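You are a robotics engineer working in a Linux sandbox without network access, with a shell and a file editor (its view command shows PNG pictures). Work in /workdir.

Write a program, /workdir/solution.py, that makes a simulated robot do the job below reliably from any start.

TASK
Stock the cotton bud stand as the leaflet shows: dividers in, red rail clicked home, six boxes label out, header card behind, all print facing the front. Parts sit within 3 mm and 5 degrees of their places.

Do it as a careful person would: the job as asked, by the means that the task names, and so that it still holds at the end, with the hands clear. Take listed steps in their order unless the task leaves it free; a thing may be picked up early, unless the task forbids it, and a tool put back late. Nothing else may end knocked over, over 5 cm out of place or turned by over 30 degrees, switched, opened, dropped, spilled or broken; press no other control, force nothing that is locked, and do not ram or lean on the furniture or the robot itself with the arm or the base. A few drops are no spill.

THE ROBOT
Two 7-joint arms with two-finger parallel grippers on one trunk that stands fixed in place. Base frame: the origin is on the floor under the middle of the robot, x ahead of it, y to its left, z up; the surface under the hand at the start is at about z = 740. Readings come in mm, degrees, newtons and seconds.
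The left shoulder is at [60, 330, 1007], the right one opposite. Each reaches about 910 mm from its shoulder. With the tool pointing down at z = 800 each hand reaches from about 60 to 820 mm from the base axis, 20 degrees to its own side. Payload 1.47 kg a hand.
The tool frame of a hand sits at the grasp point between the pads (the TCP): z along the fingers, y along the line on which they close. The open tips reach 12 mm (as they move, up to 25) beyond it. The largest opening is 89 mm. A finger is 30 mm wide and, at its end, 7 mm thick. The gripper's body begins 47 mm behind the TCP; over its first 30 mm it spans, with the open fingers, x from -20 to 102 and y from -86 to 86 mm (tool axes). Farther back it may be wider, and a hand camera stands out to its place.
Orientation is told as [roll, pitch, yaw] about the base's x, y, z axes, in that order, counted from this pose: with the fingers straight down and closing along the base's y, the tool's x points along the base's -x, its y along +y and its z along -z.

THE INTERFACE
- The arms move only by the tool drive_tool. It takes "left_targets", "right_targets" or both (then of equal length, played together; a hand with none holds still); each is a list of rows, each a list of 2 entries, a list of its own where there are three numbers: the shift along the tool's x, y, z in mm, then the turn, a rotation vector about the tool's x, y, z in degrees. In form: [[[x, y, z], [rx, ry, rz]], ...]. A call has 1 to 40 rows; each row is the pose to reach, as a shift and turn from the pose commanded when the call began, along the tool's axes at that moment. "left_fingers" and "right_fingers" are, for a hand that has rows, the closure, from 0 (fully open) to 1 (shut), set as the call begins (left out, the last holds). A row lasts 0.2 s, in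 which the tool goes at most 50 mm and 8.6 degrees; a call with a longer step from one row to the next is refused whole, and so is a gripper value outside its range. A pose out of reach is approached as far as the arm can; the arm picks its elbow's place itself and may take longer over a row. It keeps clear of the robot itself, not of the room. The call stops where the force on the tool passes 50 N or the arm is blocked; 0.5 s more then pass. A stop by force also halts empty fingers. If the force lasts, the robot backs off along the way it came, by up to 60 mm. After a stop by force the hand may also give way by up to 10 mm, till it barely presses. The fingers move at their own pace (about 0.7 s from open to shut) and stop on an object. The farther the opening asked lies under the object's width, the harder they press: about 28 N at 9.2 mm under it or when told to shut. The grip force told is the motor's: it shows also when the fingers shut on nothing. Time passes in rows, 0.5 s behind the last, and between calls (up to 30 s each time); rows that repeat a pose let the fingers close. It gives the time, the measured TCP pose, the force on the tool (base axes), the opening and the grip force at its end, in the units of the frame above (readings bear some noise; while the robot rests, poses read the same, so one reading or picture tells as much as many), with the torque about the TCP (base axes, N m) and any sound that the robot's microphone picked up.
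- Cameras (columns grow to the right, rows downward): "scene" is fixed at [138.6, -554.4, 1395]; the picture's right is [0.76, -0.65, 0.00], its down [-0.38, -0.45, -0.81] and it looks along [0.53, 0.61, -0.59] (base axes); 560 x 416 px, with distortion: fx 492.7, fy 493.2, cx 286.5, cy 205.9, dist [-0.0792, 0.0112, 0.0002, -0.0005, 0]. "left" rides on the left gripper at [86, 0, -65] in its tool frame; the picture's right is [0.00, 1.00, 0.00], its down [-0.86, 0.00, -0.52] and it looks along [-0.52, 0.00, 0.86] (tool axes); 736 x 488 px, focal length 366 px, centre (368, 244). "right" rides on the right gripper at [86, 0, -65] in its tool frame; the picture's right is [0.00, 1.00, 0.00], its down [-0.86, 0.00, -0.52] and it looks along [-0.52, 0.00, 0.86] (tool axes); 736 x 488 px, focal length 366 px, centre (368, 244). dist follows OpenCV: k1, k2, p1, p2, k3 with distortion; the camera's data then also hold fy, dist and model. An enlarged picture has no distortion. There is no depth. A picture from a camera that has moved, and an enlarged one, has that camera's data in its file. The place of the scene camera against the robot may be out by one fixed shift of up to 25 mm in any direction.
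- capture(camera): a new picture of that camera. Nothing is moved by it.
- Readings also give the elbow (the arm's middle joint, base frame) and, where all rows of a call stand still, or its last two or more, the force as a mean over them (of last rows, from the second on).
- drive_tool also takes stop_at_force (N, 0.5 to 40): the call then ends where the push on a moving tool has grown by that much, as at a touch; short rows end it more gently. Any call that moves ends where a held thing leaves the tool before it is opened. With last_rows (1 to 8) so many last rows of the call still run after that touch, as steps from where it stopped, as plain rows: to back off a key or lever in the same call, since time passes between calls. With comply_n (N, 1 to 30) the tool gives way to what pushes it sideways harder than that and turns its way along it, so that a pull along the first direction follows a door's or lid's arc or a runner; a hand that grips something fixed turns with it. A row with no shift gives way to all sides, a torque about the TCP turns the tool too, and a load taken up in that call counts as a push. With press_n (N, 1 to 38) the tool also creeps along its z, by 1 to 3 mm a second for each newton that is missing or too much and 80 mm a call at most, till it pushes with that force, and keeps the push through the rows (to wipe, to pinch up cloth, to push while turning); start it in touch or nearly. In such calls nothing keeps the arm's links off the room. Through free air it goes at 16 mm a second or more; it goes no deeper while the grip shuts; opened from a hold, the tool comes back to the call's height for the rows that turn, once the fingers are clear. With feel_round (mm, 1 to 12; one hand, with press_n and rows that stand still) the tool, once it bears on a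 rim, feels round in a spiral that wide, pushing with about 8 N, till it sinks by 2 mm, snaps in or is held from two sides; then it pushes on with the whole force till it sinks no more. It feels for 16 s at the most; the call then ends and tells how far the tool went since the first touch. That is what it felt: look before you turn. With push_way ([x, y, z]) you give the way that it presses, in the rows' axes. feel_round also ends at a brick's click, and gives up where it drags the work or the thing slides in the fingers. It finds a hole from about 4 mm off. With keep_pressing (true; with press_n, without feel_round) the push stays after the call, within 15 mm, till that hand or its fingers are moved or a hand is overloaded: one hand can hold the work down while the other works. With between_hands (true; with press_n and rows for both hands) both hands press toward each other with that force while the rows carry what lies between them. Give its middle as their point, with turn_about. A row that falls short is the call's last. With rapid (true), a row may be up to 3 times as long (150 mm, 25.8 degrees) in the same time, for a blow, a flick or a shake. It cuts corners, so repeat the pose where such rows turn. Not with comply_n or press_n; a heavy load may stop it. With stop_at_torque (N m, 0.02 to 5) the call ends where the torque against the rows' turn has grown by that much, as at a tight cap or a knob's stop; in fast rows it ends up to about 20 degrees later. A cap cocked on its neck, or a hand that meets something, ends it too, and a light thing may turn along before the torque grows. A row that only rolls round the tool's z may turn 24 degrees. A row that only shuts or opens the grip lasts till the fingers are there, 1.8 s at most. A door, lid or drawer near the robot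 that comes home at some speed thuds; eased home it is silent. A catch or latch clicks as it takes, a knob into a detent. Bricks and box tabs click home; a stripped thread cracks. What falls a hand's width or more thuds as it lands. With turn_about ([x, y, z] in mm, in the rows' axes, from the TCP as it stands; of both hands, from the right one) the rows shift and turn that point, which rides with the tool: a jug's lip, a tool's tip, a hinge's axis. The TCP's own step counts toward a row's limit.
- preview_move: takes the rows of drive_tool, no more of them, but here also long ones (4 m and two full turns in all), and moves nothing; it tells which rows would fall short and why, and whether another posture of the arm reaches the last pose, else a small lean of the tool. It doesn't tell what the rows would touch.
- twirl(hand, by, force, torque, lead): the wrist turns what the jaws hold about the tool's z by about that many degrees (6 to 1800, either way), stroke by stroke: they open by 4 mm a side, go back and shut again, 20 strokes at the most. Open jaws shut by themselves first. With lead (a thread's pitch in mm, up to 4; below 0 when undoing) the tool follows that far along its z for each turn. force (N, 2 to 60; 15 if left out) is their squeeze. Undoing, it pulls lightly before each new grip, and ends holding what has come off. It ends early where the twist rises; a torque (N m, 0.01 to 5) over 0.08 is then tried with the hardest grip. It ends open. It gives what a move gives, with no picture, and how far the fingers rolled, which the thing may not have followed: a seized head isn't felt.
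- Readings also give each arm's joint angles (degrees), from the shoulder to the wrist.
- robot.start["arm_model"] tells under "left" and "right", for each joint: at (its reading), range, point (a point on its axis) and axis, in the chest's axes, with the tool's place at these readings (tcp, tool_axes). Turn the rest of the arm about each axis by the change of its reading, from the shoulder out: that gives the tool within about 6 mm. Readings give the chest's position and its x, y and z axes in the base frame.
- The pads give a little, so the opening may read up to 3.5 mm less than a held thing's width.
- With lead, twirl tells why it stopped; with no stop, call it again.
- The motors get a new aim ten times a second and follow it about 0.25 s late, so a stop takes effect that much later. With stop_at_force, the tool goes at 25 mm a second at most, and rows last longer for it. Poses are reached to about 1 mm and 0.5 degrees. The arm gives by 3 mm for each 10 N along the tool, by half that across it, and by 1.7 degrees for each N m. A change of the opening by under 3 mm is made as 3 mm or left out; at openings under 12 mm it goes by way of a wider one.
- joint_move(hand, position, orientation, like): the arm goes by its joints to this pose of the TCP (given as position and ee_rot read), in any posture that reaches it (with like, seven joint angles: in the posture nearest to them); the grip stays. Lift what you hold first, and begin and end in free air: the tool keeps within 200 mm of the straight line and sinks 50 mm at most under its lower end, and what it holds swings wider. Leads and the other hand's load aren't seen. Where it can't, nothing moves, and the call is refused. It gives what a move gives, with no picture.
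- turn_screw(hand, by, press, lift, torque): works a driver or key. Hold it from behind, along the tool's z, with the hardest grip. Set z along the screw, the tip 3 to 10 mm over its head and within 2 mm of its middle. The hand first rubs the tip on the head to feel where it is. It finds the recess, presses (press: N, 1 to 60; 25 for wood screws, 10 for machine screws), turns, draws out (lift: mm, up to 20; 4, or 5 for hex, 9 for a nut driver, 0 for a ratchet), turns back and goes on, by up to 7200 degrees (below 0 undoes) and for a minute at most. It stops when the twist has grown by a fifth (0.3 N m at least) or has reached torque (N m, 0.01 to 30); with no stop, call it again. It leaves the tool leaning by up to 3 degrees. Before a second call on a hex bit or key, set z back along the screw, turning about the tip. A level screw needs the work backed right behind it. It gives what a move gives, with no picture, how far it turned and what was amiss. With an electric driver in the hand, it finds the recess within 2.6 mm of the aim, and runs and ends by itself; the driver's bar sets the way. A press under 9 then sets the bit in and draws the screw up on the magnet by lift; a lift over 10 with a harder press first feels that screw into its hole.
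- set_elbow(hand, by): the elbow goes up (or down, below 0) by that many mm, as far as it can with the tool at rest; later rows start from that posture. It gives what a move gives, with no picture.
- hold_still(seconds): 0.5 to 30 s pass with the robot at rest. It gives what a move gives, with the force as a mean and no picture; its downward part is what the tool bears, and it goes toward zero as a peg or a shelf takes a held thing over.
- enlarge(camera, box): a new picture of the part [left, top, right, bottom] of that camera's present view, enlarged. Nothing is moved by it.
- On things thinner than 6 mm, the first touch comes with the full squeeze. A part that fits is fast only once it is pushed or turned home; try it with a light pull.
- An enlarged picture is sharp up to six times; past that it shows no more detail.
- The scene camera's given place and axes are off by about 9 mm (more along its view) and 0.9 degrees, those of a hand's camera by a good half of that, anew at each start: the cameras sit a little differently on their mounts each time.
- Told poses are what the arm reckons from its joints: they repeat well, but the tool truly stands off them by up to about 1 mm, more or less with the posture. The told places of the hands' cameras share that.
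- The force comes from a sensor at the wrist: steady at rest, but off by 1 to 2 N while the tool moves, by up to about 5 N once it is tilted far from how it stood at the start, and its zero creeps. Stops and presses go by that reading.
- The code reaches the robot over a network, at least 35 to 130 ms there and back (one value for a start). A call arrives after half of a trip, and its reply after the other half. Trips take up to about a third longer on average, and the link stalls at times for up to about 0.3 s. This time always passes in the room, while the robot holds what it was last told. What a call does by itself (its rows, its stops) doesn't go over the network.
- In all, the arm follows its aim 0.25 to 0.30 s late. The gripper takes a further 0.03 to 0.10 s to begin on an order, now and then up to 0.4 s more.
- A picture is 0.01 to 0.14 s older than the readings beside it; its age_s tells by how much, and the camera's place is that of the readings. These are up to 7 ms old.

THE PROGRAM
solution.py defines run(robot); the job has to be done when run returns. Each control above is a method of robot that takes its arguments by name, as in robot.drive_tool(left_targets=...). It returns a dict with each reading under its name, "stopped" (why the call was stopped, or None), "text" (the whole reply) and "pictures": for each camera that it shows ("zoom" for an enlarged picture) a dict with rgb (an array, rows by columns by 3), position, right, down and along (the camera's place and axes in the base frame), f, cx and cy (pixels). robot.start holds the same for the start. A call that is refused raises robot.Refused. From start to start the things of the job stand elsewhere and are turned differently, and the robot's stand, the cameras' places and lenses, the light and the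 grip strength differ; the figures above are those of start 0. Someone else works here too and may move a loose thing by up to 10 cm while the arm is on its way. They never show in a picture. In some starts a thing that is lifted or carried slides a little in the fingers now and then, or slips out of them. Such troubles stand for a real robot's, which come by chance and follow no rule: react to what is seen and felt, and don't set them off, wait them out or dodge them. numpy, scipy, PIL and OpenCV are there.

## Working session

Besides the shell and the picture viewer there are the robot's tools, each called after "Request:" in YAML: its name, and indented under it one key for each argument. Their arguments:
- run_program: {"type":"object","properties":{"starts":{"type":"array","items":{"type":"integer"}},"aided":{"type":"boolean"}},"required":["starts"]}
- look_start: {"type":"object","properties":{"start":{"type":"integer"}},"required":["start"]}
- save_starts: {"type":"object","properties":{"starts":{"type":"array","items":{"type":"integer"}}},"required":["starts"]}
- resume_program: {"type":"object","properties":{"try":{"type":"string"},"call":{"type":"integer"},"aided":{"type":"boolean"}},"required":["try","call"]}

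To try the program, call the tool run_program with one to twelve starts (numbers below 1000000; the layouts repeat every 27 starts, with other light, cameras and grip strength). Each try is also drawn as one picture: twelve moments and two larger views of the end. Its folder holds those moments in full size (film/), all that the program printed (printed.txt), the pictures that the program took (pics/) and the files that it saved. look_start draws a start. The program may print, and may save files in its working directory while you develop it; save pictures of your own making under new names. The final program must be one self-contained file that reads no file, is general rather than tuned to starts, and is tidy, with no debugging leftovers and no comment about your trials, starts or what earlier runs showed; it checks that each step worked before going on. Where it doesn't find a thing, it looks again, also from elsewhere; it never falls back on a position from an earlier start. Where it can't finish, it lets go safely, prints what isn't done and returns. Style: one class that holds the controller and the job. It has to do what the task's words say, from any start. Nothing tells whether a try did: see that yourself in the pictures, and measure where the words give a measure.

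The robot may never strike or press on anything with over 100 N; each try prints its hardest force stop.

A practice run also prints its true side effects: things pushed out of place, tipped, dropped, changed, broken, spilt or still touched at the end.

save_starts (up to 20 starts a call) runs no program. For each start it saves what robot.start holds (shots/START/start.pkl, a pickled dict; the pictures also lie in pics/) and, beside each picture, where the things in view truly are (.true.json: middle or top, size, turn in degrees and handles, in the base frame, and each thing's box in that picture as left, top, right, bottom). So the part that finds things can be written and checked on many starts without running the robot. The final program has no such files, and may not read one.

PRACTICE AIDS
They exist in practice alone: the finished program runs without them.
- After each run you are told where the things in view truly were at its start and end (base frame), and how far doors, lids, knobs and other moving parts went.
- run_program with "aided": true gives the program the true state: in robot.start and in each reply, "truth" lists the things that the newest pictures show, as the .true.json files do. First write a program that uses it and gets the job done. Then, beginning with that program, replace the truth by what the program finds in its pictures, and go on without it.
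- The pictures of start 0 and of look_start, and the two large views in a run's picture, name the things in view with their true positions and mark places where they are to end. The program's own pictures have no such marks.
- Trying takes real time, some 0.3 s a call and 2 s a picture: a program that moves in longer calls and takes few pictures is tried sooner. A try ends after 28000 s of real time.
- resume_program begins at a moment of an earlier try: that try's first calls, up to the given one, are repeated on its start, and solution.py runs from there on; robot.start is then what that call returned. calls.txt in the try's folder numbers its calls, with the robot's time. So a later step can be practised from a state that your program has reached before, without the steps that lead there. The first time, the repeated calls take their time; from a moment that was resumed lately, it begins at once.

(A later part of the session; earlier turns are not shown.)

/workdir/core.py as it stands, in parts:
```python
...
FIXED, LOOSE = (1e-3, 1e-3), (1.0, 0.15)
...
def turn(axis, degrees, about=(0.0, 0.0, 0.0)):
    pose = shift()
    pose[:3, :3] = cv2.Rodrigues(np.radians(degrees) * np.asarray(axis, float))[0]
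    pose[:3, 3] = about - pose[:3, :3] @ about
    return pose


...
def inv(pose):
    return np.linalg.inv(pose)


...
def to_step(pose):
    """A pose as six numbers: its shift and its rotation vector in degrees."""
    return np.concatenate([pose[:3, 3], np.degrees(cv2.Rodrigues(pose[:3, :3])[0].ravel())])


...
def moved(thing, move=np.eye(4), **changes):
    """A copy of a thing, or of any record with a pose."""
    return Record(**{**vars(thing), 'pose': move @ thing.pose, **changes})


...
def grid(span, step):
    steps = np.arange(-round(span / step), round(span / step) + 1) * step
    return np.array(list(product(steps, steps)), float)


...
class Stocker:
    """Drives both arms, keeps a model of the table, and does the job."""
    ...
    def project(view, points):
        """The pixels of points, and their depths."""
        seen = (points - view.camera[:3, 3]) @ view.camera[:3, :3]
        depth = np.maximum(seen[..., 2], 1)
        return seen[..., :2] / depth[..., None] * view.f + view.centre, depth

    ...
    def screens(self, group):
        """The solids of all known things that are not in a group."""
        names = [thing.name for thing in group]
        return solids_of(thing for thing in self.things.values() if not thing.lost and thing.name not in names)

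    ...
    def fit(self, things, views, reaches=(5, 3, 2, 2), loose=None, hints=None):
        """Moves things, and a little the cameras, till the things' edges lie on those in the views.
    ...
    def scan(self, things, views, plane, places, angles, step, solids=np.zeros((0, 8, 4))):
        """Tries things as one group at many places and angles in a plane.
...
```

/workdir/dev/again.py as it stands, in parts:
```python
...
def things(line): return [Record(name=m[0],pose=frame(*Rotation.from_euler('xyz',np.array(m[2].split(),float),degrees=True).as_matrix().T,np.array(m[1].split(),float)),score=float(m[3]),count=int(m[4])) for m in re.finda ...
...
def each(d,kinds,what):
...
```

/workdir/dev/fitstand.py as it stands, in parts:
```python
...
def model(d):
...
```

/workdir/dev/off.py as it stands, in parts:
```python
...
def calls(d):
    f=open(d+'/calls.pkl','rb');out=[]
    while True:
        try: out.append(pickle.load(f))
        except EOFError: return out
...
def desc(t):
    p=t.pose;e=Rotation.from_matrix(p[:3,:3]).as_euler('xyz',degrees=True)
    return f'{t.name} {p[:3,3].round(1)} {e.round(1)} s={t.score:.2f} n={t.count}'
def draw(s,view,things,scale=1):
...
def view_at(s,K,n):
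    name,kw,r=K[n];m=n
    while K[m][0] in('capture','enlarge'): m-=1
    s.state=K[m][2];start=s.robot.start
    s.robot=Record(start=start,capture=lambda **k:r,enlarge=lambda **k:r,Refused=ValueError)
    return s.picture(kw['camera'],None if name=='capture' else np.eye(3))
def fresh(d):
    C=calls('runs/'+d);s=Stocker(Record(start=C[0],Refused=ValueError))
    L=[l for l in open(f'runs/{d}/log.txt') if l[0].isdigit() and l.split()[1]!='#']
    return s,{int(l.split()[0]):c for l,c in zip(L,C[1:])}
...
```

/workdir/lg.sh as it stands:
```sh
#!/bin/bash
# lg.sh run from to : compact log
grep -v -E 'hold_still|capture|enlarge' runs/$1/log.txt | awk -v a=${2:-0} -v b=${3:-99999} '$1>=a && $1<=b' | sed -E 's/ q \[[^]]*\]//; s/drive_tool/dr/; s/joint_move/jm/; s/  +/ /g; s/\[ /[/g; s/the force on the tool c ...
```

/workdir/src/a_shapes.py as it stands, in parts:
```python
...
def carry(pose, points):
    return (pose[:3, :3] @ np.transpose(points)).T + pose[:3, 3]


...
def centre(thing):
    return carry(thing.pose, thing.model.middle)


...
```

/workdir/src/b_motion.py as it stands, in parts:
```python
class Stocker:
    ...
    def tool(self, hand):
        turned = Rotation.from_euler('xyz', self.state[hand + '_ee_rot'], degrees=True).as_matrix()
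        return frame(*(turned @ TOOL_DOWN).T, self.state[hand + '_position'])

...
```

```bash
cd /workdir && export OMP_NUM_THREADS=1 OPENBLAS_NUM_THREADS=1; python -m dev.final runs/048_* 2>&1 | tail -14 | cut -c1-220; W=200 ./lg.sh 048_start131 144 172 | grep -v "# stand"; W=200 ./lg.sh 048_start131 227 262 | grep -v "# stand"; sed -n '/^22[0-9] /,/^24[0-9] /p' runs/048_start131/log.txt | grep -A8 Traceback | grep -v "^ *\^" | cut -c1-150 | tail -12
```

```text
121 d(0,1,0) d(0,1,0) r(0,0,0) b(0,1,0) b(1,1,0) b(0,1,0) b(-1,-1,0) b(0,-1,0) b(-1,-1,0) c(-1,-1,0 t2)
122 d(0,0,0) d(0,1,0) r(1,0,0) b(0,0,0) b(0,-1,0) b(-1,0,0) b(1,-1,0) b(1,0,0) b(0,1,0) c(0,-1,0 t1)
123 d(0,-1,0) d(0,0,0) r(0,0,0) b(-1,-2,0) b(-1,-1,0) b(-1,-1,0) b(2,-1,0) b(0,-3,0) b(0,-1,0) c(0,-1,0)
124 d(0,1,0) d(0,1,0) r(0,0,0) b(-1,1,0) b(-1,0,0) b(0,1,0) b(-1,0,0) b(-1,1,0) b(0,-1,0) c(-1,3,0 t1)
125 d(-1,1,1) d(0,2,0) r(0,0,0) b(0,0,0) b(1,0,0) b(1,0,0) b(-1,1,0) b(-1,0,0) b(-1,0,0) c(0,-1,0 t1)
126 d(-1,1,1) d(0,1,1) r(0,0,0) b(-1,1,0) b(1,1,0) b(-1,0,0) b(-1,0,0) b(-1,0,0) b(-1,-1,0) c(0,-1,0 t2)
127 d(-1,0,0) d(0,0,0) r(0,0,0) b(-2,0,0) b(-1,0,0) b(0,2,0) b(1,-1,0) b(-1,-2,0) b(0,-1,0) c(-1,1,0 t1)
128 d(0,1,0) d(0,1,0) r(0,1,0) b(0,0,0) b(0,0,0) b(0,-1,0) b(1,-1,0) b(0,-1,0) b(0,1,0) c(1,2,0 t1)
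129 d(0,0,0) d(0,0,0) r(0,0,0) b(1,-2,0) b(0,-1,0) b(0,-1,0) b(1,0,0) b(0,-1,0) b(0,-2,0) c(1,0,0)
130 d(0,1,0) d(-1,0,0) r(-1,0,0) b(-1,0,0) b(0,1,0) b(-2,0,0) b(-1,-1,0) b(0,-1,0) b(0,1,0) c(-1,3,0 t1)
131 d(0,1,0) d(-1,1,0) r(0,0,0) b(0,0,0) b(0,0,0) b(0,1,0) b(-1,0,0) b(1,-2,0) b(-1,-1,0) c(-1,-1,0 t1)
132 d(-1,0,0) d(-1,0,0) r(-1,0,0) b(-1,0,0) b(0,1,0) b(0,-1,0) b(0,-1,0) b(0,-1,0) b(-1,-2,0) c(1,-2,0 t2)
144 dr left t 269.9 [518.8, 91.5, 821.5] [0.1, -0.1, 96.3] F [0.1, 0.3, -0.1] w 26.0 0.0 
145 dr left t 272.3 [519.2, 91.9, 786.4] [0.1, -0.1, 96.3] F [0.4, 0.3, -0.1] w 26.0 0.1 
146 dr left t 273.9 [519.2, 91.9, 786.3] [0.1, -0.1, 96.3] F [0.1, 0.3, -0.2] w 6.1 27.3 
147 dr left t 275.2 [519.3, 92.1, 806.2] [0.1, -0.1, 96.3] F [0.1, -0.2, -0.9] w 6.1 27.0 
148 dr left t 276.4 [518.7, 92.4, 834.9] [0.1, -0.1, 96.3] F [0.3, 0.0, -0.9] w 6.1 27.6 
149 dr left t 277.8 [587.4, 110.0, 835.7] [0.0, 3.8, 88.4] F [0.4, 0.1, -0.7] w 6.1 27.0 
150 dr left t 279.6 [617.1, 110.0, 835.4] [0.0, 3.7, 88.5] F [0.3, 0.1, -0.6] w 6.1 27.0 
153 # measured [stand [694.1 109. 739.9] [0.1 0. -91.5] s=0.96 n=2930] [rail [616.8 100.8 794.7] [0.2 -3.7 -91.6] s=0.69 n=139] [6.37 0.17 0.29 0.18 -0.02 -0.08]
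154 dr left t 282.4 [618.0, 115.3, 835.4] [0.0, 3.7, 88.5] F [0.4, 0.2, -0.8] w 6.1 27.6 
155 dr left t 284.2 [617.7, 114.7, 812.5] [0.0, 3.7, 88.4] F [0.2, -2.5, 0.6] w 6.1 27.1 
156 dr left t 285.1 [623.3, 114.5, 811.9] [0.2, 3.7, 88.7] F [-0.7, -2.6, 0.3] w 6.1 27.3 
159 # measured [stand [694. 109.2 740.1] [0.1 0.1 -91.6] s=0.96 n=2930] [rail [623.4 105.9 771.1] [0.1 -3.5 -91.2] s=0.76 n=138] [-0.43 0.07 0.12 0.07 0.26 0.16]
160 dr left t 287.6 [623.4, 114.5, 811.9] [0.1, 3.7, 88.7] F [-0.7, -2.7, 0.3] w 6.1 27.3 
161 dr left t 288.4 [624.4, 114.8, 812.4] [0.2, 3.9, 88.7] F [-1.2, -3.9, -0.6] w 6.1 26.8 
162 dr left t 289.2 [624.6, 114.8, 812.5] [0.3, 4.0, 88.5] F [-1.4, -4.9, 0.6] w 6.1 27.0 
163 dr left t 290.0 [624.1, 115.0, 812.9] [0.3, 4.1, 88.4] F [-1.3, -6.1, 0.8] w 6.1 27.6 
164 dr left t 290.8 [623.7, 114.9, 813.3] [0.3, 4.2, 88.3] F [-1.0, -6.9, 0.5] w 6.1 27.3 
165 dr left t 292.1 [624.4, 114.5, 811.1] [0.2, 3.9, 88.3] F [0.0, -1.5, -0.4] w 6.1 27.2 stopped in row 4 (left hand): TOUCH
165 # rub 26.89
166 dr left t 297.7 [623.9, 114.6, 809.7] [0.2, 3.9, 88.5] F [-0.4, -2.2, -0.1] w 6.1 26.6 
167 dr left t 299.4 [624.6, 114.3, 809.1] [0.1, 3.8, 88.5] F [-0.2, -1.2, -0.3] w 6.1 27.2 stopped in row 5 (left hand): TOUCH
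167 # stopped 20.89 [5.45 1.02 22.38 0.02 -3.68 0.21]
168 dr left t 300.2 [624.9, 114.6, 812.7] [0.1, 4.0, 88.3] F [0.0, -2.0, -0.9] w 6.1 27.0 
171 # measured [stand [694.1 108.9 740.1] [0.2 0.1 -91.6] s=0.96 n=2930] [rail [624.8 105.9 771.9] [0.1 -3.5 -91.6] s=0.76 n=139] [-0.09 -0.07 0.03 -0.07 0.28 -0.13]
172 dr left t 302.7 [623.7, 114.8, 813.0] [0.0, 4.1, 88.1] F [0.7, -3.2, -0.5] w 6.1 27.4 
227 dr left t 374.8 [620.7, 114.9, 809.2] [-0.3, 4.1, 88.1] F [0.0, -0.7, -0.1] w 6.1 27.1 stopped in row 5 (left hand): TOUCH
227 # stopped 21.11 [5. -2.78 22.58 0.19 -3.33 -0.42]
228 dr left t 375.5 [620.7, 115.3, 812.2] [-0.3, 4.3, 88.4] F [0.2, -1.1, -0.4] w 6.1 26.8 
228 # Traceback (most recent call last):
230 dr left t 380.6 [621.1, 116.3, 873.0] [-0.3, 4.1, 88.5] F [0.3, 0.6, -0.5] w 6.1 26.9 
231 dr left t 382.4 [590.3, 117.8, 873.1] [-0.2, 4.1, 88.5] F [0.5, 0.4, -0.4] w 6.1 27.0 
232 dr left t 383.4 [587.6, 117.5, 835.5] [-0.2, 4.6, 89.1] F [0.4, 0.7, -0.4] w 6.1 27.2 
233 dr left t 385.1 [617.4, 117.2, 835.5] [-0.1, 4.5, 89.1] F [0.4, 0.5, -0.3] w 6.1 26.9 
236 # measured [stand [694. 108.7 740.2] [0.1 -0. -91.6] s=0.96 n=2930] [rail [617.3 107. 795.2] [0.3 -3.9 -91. ] s=0.75 n=141] [0.55 0.01 -0.04 0.04 -0.16 0.05]
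237 dr left t 387.8 [617.2, 116.8, 835.9] [0.3, 4.3, 88.6] F [0.2, 0.5, -0.6] w 6.1 27.0 
238 dr left t 389.9 [617.5, 115.6, 816.7] [0.4, 3.8, 88.6] F [-0.1, -0.9, 0.5] w 6.1 26.8 stopped in row 6 (left hand): TOUCH
239 dr left t 391.5 [617.3, 118.4, 834.6] [-0.3, 4.9, 88.5] F [0.3, 0.4, -0.5] w 6.1 27.0 
239 # Traceback (most recent call last):
241 dr left t 396.5 [616.2, 121.1, 893.6] [-0.6, 5.6, 88.5] F [0.7, 0.4, -0.5] w 6.1 27.2 
242 dr left t 397.3 [618.3, 116.4, 898.9] [0.0, 4.0, 88.6] F [0.4, 0.6, -0.5] w 6.1 26.9 
243 dr left t 400.5 [617.9, 116.1, 834.9] [0.1, 4.0, 88.6] F [0.3, 0.5, -0.4] w 6.1 27.6 
244 jm right t 401.7 [476.9, -108.0, 1045.1] [7.1, -29.6, 37.7] F [0.1, -0.1, -0.1] w 88.8 0.0 
247 # measured [stand [693.9 108.9 740.1] [0.1 0.1 -91.6] s=0.96 n=2930] [rail [618.2 114.2 790. ] [0.2 -1.4 -91.5] s=0.91 n=174] [-7.88 0.05 -4.07 0.11 1.89 -0. ]
248 dr left t 404.5 [618.0, 110.9, 839.9] [0.3, 6.1, 88.7] F [0.5, 0.5, -0.6] w 6.1 26.9 
249 dr left t 406.3 [617.8, 110.2, 816.9] [0.3, 6.0, 88.7] F [0.5, 0.5, -0.4] w 6.1 27.4 
250 dr left t 407.3 [624.0, 109.8, 817.1] [0.3, 6.0, 88.7] F [0.3, 0.4, -0.4] w 6.1 27.2 
253 # measured [stand [693.9 108.6 740.1] [0.2 0.1 -91.6] s=0.96 n=2930] [rail [624. 106.3 771.3] [-0.1 -3.5 -91.4] s=0.88 n=181] [-0.02 0.02 -0.28 -0.02 -0.04 -0.01]
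254 dr left t 410.0 [624.1, 109.7, 816.9] [0.3, 6.0, 88.7] F [0.6, 0.5, -0.8] w 6.1 27.5 
255 dr left t 410.8 [623.7, 108.9, 816.7] [0.3, 6.0, 88.7] F [0.4, 0.5, -0.7] w 6.1 27.4 
256 dr left t 411.5 [624.2, 110.1, 816.6] [0.3, 6.0, 88.7] F [0.2, 0.5, -0.7] w 6.1 27.2 
257 dr left t 412.3 [624.1, 109.9, 816.6] [0.3, 6.0, 88.7] F [0.4, 0.6, -0.6] w 6.1 26.8 
258 dr left t 413.1 [624.1, 109.9, 816.6] [0.3, 6.0, 88.7] F [0.3, 0.6, -0.5] w 6.1 27.5 
259 dr left t 414.7 [623.3, 109.6, 809.2] [0.3, 6.0, 88.6] F [0.6, 0.7, -0.5] w 6.1 27.3 
260 dr left t 417.9 [623.0, 115.5, 809.7] [0.2, 6.1, 88.5] F [0.9, -1.8, 0.1] w 6.1 27.4 
261 dr left t 420.2 [623.2, 113.2, 797.4] [-0.1, 2.5, 88.7] F [0.1, -0.8, -0.1] w 6.1 26.8 
262 dr left t 421.6 [623.5, 112.8, 793.0] [-0.1, 2.6, 88.6] F [0.2, -1.5, -0.1] w 6.1 27.2 
  File "solution.py", line 1693, in insert
    raise RuntimeError(f'the {part.name} does not go in')
--
239 # Traceback (most recent call last):
  File "solution.py", line 1675, in insert
    self.move(hand, tool, pace=4, touch=5)
    ~~~~~~~~~^^^^^^^^^^^^^^^^^^^^^^^^^^^^^
  File "solution.py", line 502, in move
    self.glide(hand, between(self.aimed[hand], goal, pace, min(pace / 2, 7.0)), touch, opening)
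    ~~~~~~~~~~^^^^^^^^^^^^^^^^^^^^^^^^^^^^^^^^^^^^^^^^^^^^^^^^^^^^^^^^^^^^^^^^^^^^^^^^^^^^^^^^^
  File "solution.py", line 498, in glide
    raise RuntimeError(f'the {hand} hand did not get through')
```

```bash
cd /workdir && export OMP_NUM_THREADS=1 OPENBLAS_NUM_THREADS=1 && cat > t5.py <<'E'
from dev.again import *
d='048_start131'
ims=[]
for n,k,old,new,s in each(d,['rail'],['measured']):
    if n not in (153,247): continue
    s0,K=fresh(d);print(n,desc(old),desc(new))
    V=[]
    for m in (n-1,n):
        v=view_at(s0,K,m);v.camera=v.tool@s.mount[v.hand];s.white=s0.white;V.append(v)
    st=moved(s.things['stand']);V=s.fit([st],V,(5,3,2,2),[FIXED,LOOSE])
    for v in V: ims.append(cv2.resize(draw(s,v,[moved(new,pose=old.pose)],2),(1000,663),interpolation=cv2.INTER_AREA))
cv2.imwrite('m.png',np.vstack([np.hstack(ims[:2]),np.hstack(ims[2:])]))
E
python t5.py
```

```text
153 rail [616.8 100.8 794.7] [  0.2  -3.7 -91.6] s=0.69 n=139 rail [616.8 100.8 794.6] [  0.2  -3.7 -91.6] s=0.70 n=139
247 rail [618.2 114.2 790. ] [  0.2  -1.4 -91.5] s=0.91 n=174 rail [618.2 114.2 790. ] [  0.2  -1.4 -91.5] s=0.90 n=173
```

View /workdir/m.png

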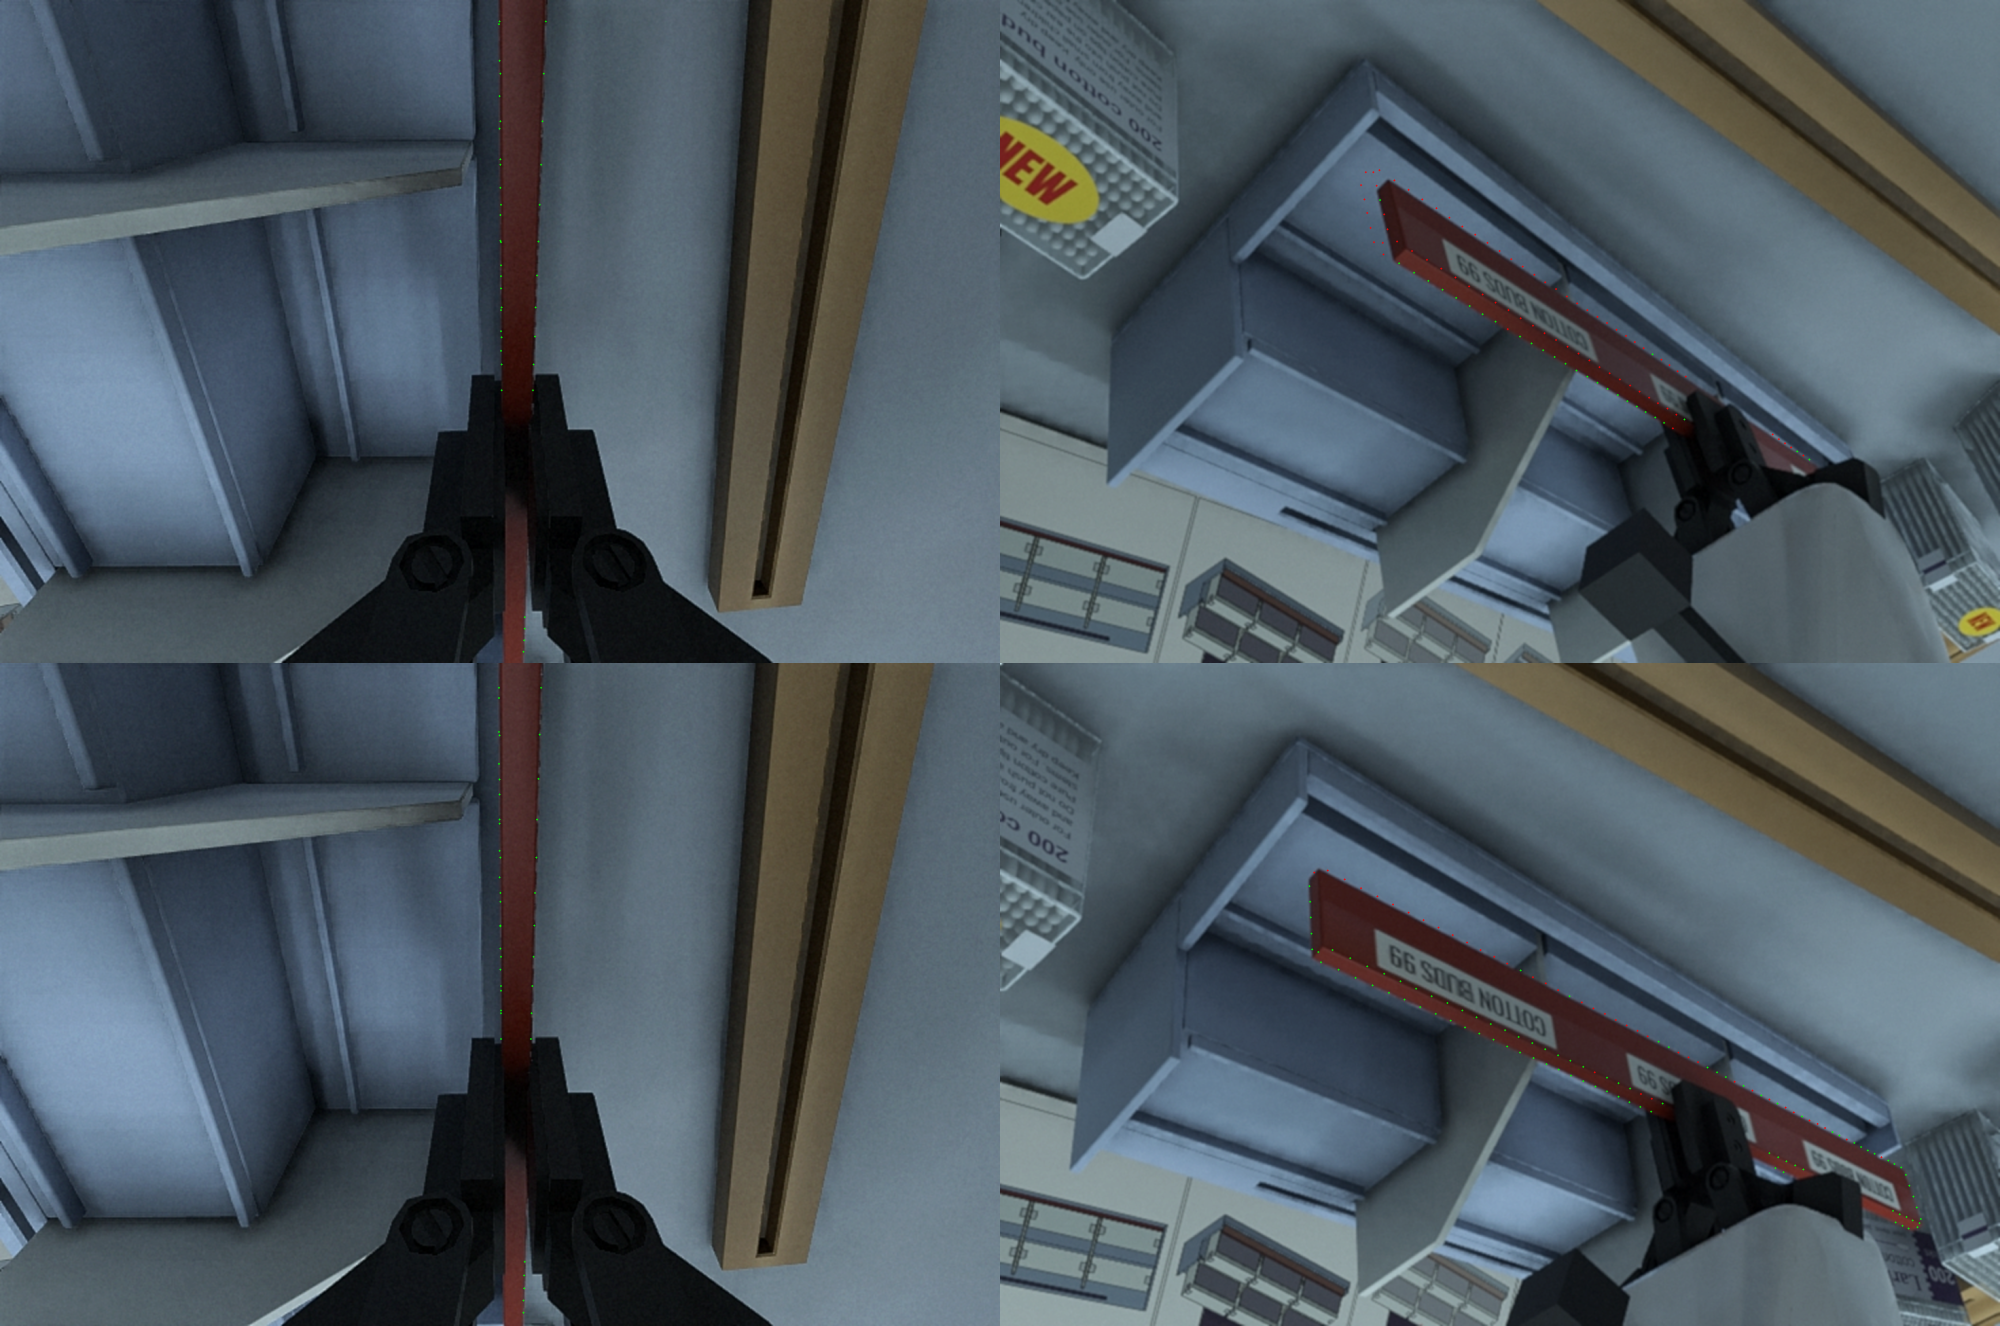

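```bash
cd /workdir && export OMP_NUM_THREADS=1 OPENBLAS_NUM_THREADS=1 && cat > t5.py <<'E'
from dev.again import *
import core
fit0=Stocker.fit
def fit(s,things,views,*a,**k):
    p=things[0].pose.copy();r=fit0(s,things,views,*a,**k)
    if things[0].kind=='rail': print('  fit',a[:1],to_step(inv(s.held.part.pose)@p).round(1),'->',to_step(inv(s.held.part.pose)@things[0].pose).round(1),round(things[0].score,2),things[0].count)
    return r
Stocker.fit=fit
for n,k,old,new,s in each(sys.argv[1],['rail'],['measured']):
    print(n,desc(old))
    if n>155: break
E
python t5.py 048_start131; sed -n 219,262p src/a_shapes.py; sed -n 318,335p src/a_shapes.py
```

```text
  fit ((7, 5, 3, 2, 2),) [0. 0. 0. 0. 0. 0.] -> [-0.5  0.2  0.5  0.1 -0.  -0.1] 0.66 137
  fit ((7, 5, 3, 2, 2),) [6.  0.  1.5 0.  0.  0. ] -> [ 6.2  0.2  0.2  0.1  0.  -0. ] 0.71 139
  fit ((7, 5, 3, 2, 2),) [-31.   -0.   18.1  -0.   16.   -0. ] -> [-30.1   0.   17.1   0.1  14.6  -0. ] 0.31 111
  fit ((3, 2, 2),) [ 6.2  0.2  0.2  0.1  0.  -0. ] -> [ 6.3  0.3  0.1  0.2 -0.  -0.1] 0.72 140
  fit ((3, 2, 2),) [ 6.2  0.2  0.2  0.1  0.  -0. ] -> [ 6.4  0.2  0.2  0.2 -0.  -0.1] 0.7 139
153 rail [616.8 100.8 794.7] [  0.2  -3.7 -91.6] s=0.69 n=139
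  fit ((7, 5, 3, 2, 2),) [0. 0. 0. 0. 0. 0.] -> [-0.4  0.1  0.3  0.   0.3  0.1] 0.75 138
  fit ((7, 5, 3, 2, 2),) [0.  0.  1.5 0.  0.  0. ] -> [-0.4  0.1  0.5  0.   0.4  0.1] 0.75 138
  fit ((7, 5, 3, 2, 2),) [-9.3  0.  10.  -0.  10.7 -0. ] -> [-9.   0.1  9.3  0.  10.   0. ] 0.4 127
  fit ((3, 2, 2),) [-0.4  0.1  0.3  0.   0.3  0.1] -> [-0.5  0.1 -0.1  0.1  0.3  0.1] 0.78 138
  fit ((3, 2, 2),) [-0.4  0.1  0.3  0.   0.3  0.1] -> [-0.4  0.   0.1  0.1  0.3  0.1] 0.76 138
159 rail [623.4 105.9 771.1] [  0.1  -3.5 -91.2] s=0.76 n=138
def shape(bodies, edges, spacing, prints=(), **more):
    """A kind of thing: its convex bodies, its print, and points along the edges that a picture shows."""
    owners, points = [], []
    for line in edges:
        count = max(1, round(np.linalg.norm(line.b - line.a) / spacing))
        owners += [line] * count
        points += [line.a + (line.b - line.a) * (k + 0.5) / count for k in range(count)]
    columns = {name: np.array([getattr(line, name) for line in owners])
               for name in ('outward', 'colour', 'sides', 'ridge')}
    lines = np.array([(e.a, e.b) for e in edges if np.linalg.norm(e.b - e.a) > 27])
    return Record(corners=bodies[0], middle=bodies[0].mean(0), points=np.array(points), lines=lines,
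                  along=unit(np.array([e.b - e.a for e in owners])), prints=prints,
                  **vars(bulk(bodies, 6)), **columns, **more)


def plate(outline, thickness, colour, spacing, **more):
    """A shape that has this outline in x and z, given counterclockwise, all through its y."""
    ring = np.array([[x, 0, z] for x, z in outline], float)
    normals = unit(np.cross(Y, np.roll(ring, -1, 0) - ring))
    half, edges = Y * thickness / 2, []
    for a, b, normal, before in zip(ring, np.roll(ring, -1, 0), normals, np.roll(normals, 1, 0)):
        edges.append(edge(a - half, a + half, normal + before, colour, (normal, before)))
        for s in (1, -1):
            edges.append(edge(a + s * half, b + s * half, normal + s * Y, colour, (normal, s * Y)))
    return shape([np.vstack([ring - half, ring + half])], edges, spacing, thickness=thickness, **more)


def slab(length, thickness, height, colour, spacing, **more):
    outline = [(-length / 2, 0), (length / 2, 0), (length / 2, height), (-length / 2, height)]
    return plate(outline, thickness, colour, spacing, **more)


def stand_shape():
    low, high = LOW_FLOOR, HIGH_FLOOR
    bodies = [block((-174.5, 174.5), (-80.5, 80.5), (0, low)),
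              block((-174.5, 174.5), (-1.4, 80.5), (0, high))]
    edges = [edge((-169, -73.9, low), (169, -73.9, low), Y),
             edge((-169, -80.5, low), (169, -80.5, low), -Y),
             edge((-99, 69.1, high), (99, 69.1, high), Y),
             edge((-99, 73.55, high), (99, 73.55, high), -Y),
             edge((-169, 80.5, high), (169, 80.5, high), Y)]
    for s in (1, -1):
        for x, outward in ((55.0 * s, s * X), (60.05 * s, -s * X)):
            edges += [edge((x, -65, low), (x, -22, low), outward),
    'stand': stand_shape(),
    'box': box_shape(),
    'leaflet': leaflet_shape(),
    'divider': plate([(-63.5, 0), (63.5, 0), (63.5, 105), (10, 105), (-63.5, 50)], 4, ANY, 4),
    'rail': slab(338, 6, 32, RED, 6, prints=[
        imprint(block(x + np.arange(-32, 33, 4), [-3], (20, 23, 26)), -15 * Z, -Y, GREY) for x in (-112, 0, 112)]),
    'card': slab(200, 4, 190, DARK, 7, prints=[
        imprint(block(np.arange(-70, 71, 2), [-2], (157, 160, 163)), -130 * Z, -Y, GREY)]),
    'divider rest': slab(150, 50, 30, WOOD, 6),
    'rail rest': slab(360, 40, 14, WOOD, 10),
    'card rest': slab(220, 75, 30, WOOD, 8),
}
BODY_CORNERS = np.vstack([block((-22, 22), (-52, 52), [-47]), [(110, 0, -58)]])
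FOREARM = bulk([block((-55, 405), (-55, 55), (-55, 55))], 25)


def stocked(parts):
    """The shape of the stand with parts in it, each given by its shape and its pose in the stand."""
```

```bash
cd /workdir && export OMP_NUM_THREADS=1 OPENBLAS_NUM_THREADS=1 && cat > t5.py <<'E'
from dev.again import *
import core
def regard(s,views):
    tool, part, grasp = s.tool(s.held.hand), s.held.part, s.held.grasp
    closing = np.abs(grasp.tool[:3, 1])
    loose = moved(part, pivot=grasp.tool[:3, 3], slack=np.r_[5 - 4.7 * closing, 0.2 + 3.8 * closing])
    for a in np.arange(-4,4.1,.667):
        sc,mv=s.scan([loose],views,tool@turn(X,90),grid(24,1.5),[a],1.5,s.screens([loose]))[0]
        c=moved(loose,mv,slack=np.minimum(loose.slack, (1, 3, 3, 3, 3, 2)));p=c.pose;s.fit([c],views,(7,5,3,2,2))
        print(round(a,1),round(sc,1),to_step(inv(part.pose)@p).round(1),to_step(inv(part.pose)@c.pose).round(1),round(c.score,2),c.count)
    sys.exit()
Stocker.regard=regard
for n,k,old,new,s in each(sys.argv[1],['rail'],['measured']): pass
E
python t5.py 048_start131; grep -E "^1(3[7-9]|4[0-9]) " runs/048_start131/log.txt | grep "#" | cut -c1-250; python - <<'E'
from dev.off import *
C=calls('runs/048_start131')
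seen=None
for i,c in enumerate(C[1:],1):
    for t in (c[2].get('truth') or []) if isinstance(c[2],dict) else []:
        if t['name']=='price rail' and 135<i<256:
            k=(tuple(t['centre']),t['yaw'],t['tilt'])
            if k!=seen and i<165 or i>244: print(i,k)
            seen=k
E
```

```text
-4.0 47.8 [-12.1  -0.   -7.4   0.   -4.    0. ] [-15.4   0.2  -0.7   0.1  -0.2  -0. ] 0.67 132
-3.3 52.2 [-11.1  -0.   -5.9   0.   -3.3   0. ] [-13.7   0.2  -0.4   0.1  -0.1  -0. ] 0.67 132
-2.7 54.4 [ 6.4  0.  -4.5  0.  -2.7  0. ] [ 5.4  0.2 -0.7  0.2 -0.1 -0. ] 0.72 141
-2.0 57.8 [ 6.  0. -3.  0. -2.  0.] [ 5.5  0.2 -0.6  0.1 -0.1 -0. ] 0.73 141
-1.3 60.7 [-2.  -0.   0.   0.  -1.3  0. ] [-2.1  0.2 -0.1  0.1 -0.  -0. ] 0.75 138
-0.7 66.7 [ 6.5  0.   0.   0.  -0.7  0. ] [ 6.2  0.2  0.1  0.1 -0.  -0. ] 0.72 139
0.0 67.7 [ 6.   0.   1.5 -0.   0.  -0. ] [ 6.2  0.2  0.2  0.1  0.  -0. ] 0.72 139
0.7 67.7 [ 5.5  0.   3.  -0.   0.7 -0. ] [ 6.2  0.2  0.4  0.1  0.  -0. ] 0.72 139
1.3 66.3 [-1.   0.   4.5 -0.   1.3 -0. ] [-0.6  0.1  1.1  0.1  0.1 -0.1] 0.68 137
2.0 60.6 [ 0.   0.   4.5 -0.   2.  -0. ] [ 0.2  0.1  1.1  0.1  0.1 -0.1] 0.65 136
2.7 56.2 [-1.9  0.   6.  -0.   2.7 -0. ] [-0.7  0.1  1.3  0.1  0.2 -0. ] 0.69 136
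3.3 52.5 [-0.9  0.   7.6 -0.   3.3 -0. ] [ 0.   0.1  1.5  0.1  0.2 -0.1] 0.66 136
4.0 48.0 [-1.4  0.  10.6 -0.   4.  -0. ] [-0.1  0.1  1.9  0.1  0.3 -0.1] 0.67 135
137 # stand 14 [stand [693.5 109.1 740. ] [  0.    0.  -91.5] s=0.93 n=1084] [-0.54  0.9   0.48 -0.    0.08 -0.11]
137 # check [left divider [693.4 166.6 746.4] [-0.2 -0.  -1.6] s=0.91 n=157] [ 0.02 -0.04  0.43 -0.23  0.01 -0.06] 0.0
137 # plan rail left 1.98 15 6 [  0.     0.    41.72 180.     0.     0.  ]
143 # close look [rail [519.1  91.8 744.7] [ -0.    0.  -83.6] s=0.94 n=81] [rail rest [519.   92.5 739.5] [  0.    0.1 -83.7] s=0.89 n=41]
136 ((518.0, 91.0, 761.0), -84.0, 0)
146 ((519.0, 91.0, 761.0), -84.0, 0)
147 ((518.0, 91.0, 781.0), -84.0, 0)
148 ((518.0, 92.0, 810.0), -84.0, 0)
149 ((587.0, 108.0, 811.0), -92.0, 4)
150 ((616.0, 108.0, 810.0), -92.0, 4)
151 ((616.0, 107.0, 810.0), -92.0, 4)
154 ((617.0, 113.0, 810.0), -92.0, 4)
155 ((617.0, 112.0, 787.0), -92.0, 4)
156 ((623.0, 112.0, 787.0), -91.0, 4)
161 ((624.0, 112.0, 787.0), -91.0, 4)
163 ((623.0, 112.0, 788.0), -92.0, 4)
245 ((617.0, 113.0, 806.0), -92.0, 2)
246 ((617.0, 113.0, 806.0), -92.0, 2)
247 ((617.0, 113.0, 806.0), -92.0, 2)
248 ((617.0, 107.0, 811.0), -91.0, 4)
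249 ((617.0, 106.0, 788.0), -92.0, 4)
250 ((623.0, 106.0, 788.0), -91.0, 4)
251 ((623.0, 106.0, 788.0), -92.0, 4)
252 ((623.0, 106.0, 788.0), -92.0, 4)
253 ((623.0, 106.0, 788.0), -92.0, 4)
254 ((623.0, 106.0, 788.0), -92.0, 4)
255 ((623.0, 105.0, 788.0), -92.0, 4)
```

```bash
cd /workdir && export OMP_NUM_THREADS=1 OPENBLAS_NUM_THREADS=1 && sed -n 207,218p src/a_shapes.py; cat > dev/railtest.py <<'E'
"""python -m dev.railtest KIND NAME runs: in-hand measurements against the truth"""
from dev.again import *
kind,name=sys.argv[1:3];rows=[]
for d in sys.argv[3:]:
    d=d.split('/')[-1];K=fresh(d)[1]
    for i,(n,k,old,new,s) in enumerate(each(d,[kind],['measured'])):
        T=[t for m in (n-2,n-1,n) for t in (K[m][2].get('truth') or []) if t['name']==name]
        if T:
            c=centre(new) if kind!='divider' else carry(new.pose,(0,0,52.5));t=min(T,key=lambda t:np.linalg.norm(c-t['centre']))
            rows.append((d,n,new.score,*((c-t['centre'])@new.pose[:3,:3])))
        if i>=1: break
a=np.array([r[2:] for r in rows]);print(len(a),'mean',a.mean(0),'sd',a.std(0))
for r in rows:
    if r[2]<0.75 or np.abs(r[3:]).max()>2.5: print(r[0],r[1],np.array(r[2:]))
E
time python -m dev.railtest rail "price rail" runs/046_* runs/047_* runs/048_*
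```

```text
def edge(a, b, outward, colour=GREY, sides=(ANY, ANY), ridge=False):
    """A line on a thing: a step in colour, or a ridge; sides are the normals of the faces that meet in it."""
    return Record(a=np.array(a, float), b=np.array(b, float), outward=outward, colour=colour,
                  sides=sides, ridge=ridge)


def imprint(points, beside, normal, colour):
    """Print on a face: at its points there is more of a colour than at those moved beside them."""
    return Record(points=np.vstack([points, points + beside]), normal=normal, colour=colour)


68 mean [ 0.83 -0.08  0.01 -0.14] sd [0.07 1.26 0.47 0.5 ]
046_start107 157 [ 0.62  0.69 -0.21 -0.31]
046_start107 163 [ 0.72  1.72  0.36 -0.06]
046_start111 155 [ 0.69 -0.83  0.28  0.41]
046_start113 151 [ 0.69 -0.24  0.32 -0.23]
046_start113 157 [ 0.72  0.4   0.54 -0.76]
046_start114 186 [ 0.67 -0.63 -0.04  0.75]
046_start114 192 [ 0.69 -0.71  0.2  -0.12]
047_start98 169 [ 0.74  0.14 -0.03 -0.76]
048_start131 153 [0.7  5.18 0.95 0.28]
048_start131 159 [ 0.76  5.11  0.46 -0.25]
real	0m45.682s
user	0m41.862s
sys	0m2.765s
```

```bash
cd /workdir && export OMP_NUM_THREADS=1 OPENBLAS_NUM_THREADS=1 && cat > t5.py <<'E'
from dev.again import *
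ims=[]
for d,N in (('046_start107',157),('046_start114',186),('046_start113',151),('048_start131',153)):
  keep=[]
  r0=Stocker.regard
  def regard(s,views): keep[:]=views;return r0(s,views)
  Stocker.regard=regard
  for n,k,old,new,s in each(d,['rail'],['measured']):
    if n!=N: continue
    s0,K=fresh(d);view_at(s0,K,n);s.white=s0.white
    v=keep[1];im=draw(s,v,[new],3);c=s.project(v,carry(new.pose,(0,0,16)))[0]*3
    px=s.project(v,carry(new.pose,new.model.corners))[0]*3;lo=np.maximum(px.min(0)-40,0).astype(int);hi=(px.max(0)+40).astype(int)
    im=im[lo[1]:hi[1],lo[0]:hi[0]];ims.append(cv2.resize(im,(1000,700),interpolation=cv2.INTER_AREA));break
  Stocker.regard=r0
cv2.imwrite('m.png',np.vstack([np.hstack(ims[:2]),np.hstack(ims[2:])]))
E
python t5.py
```

```text
(no output)
```

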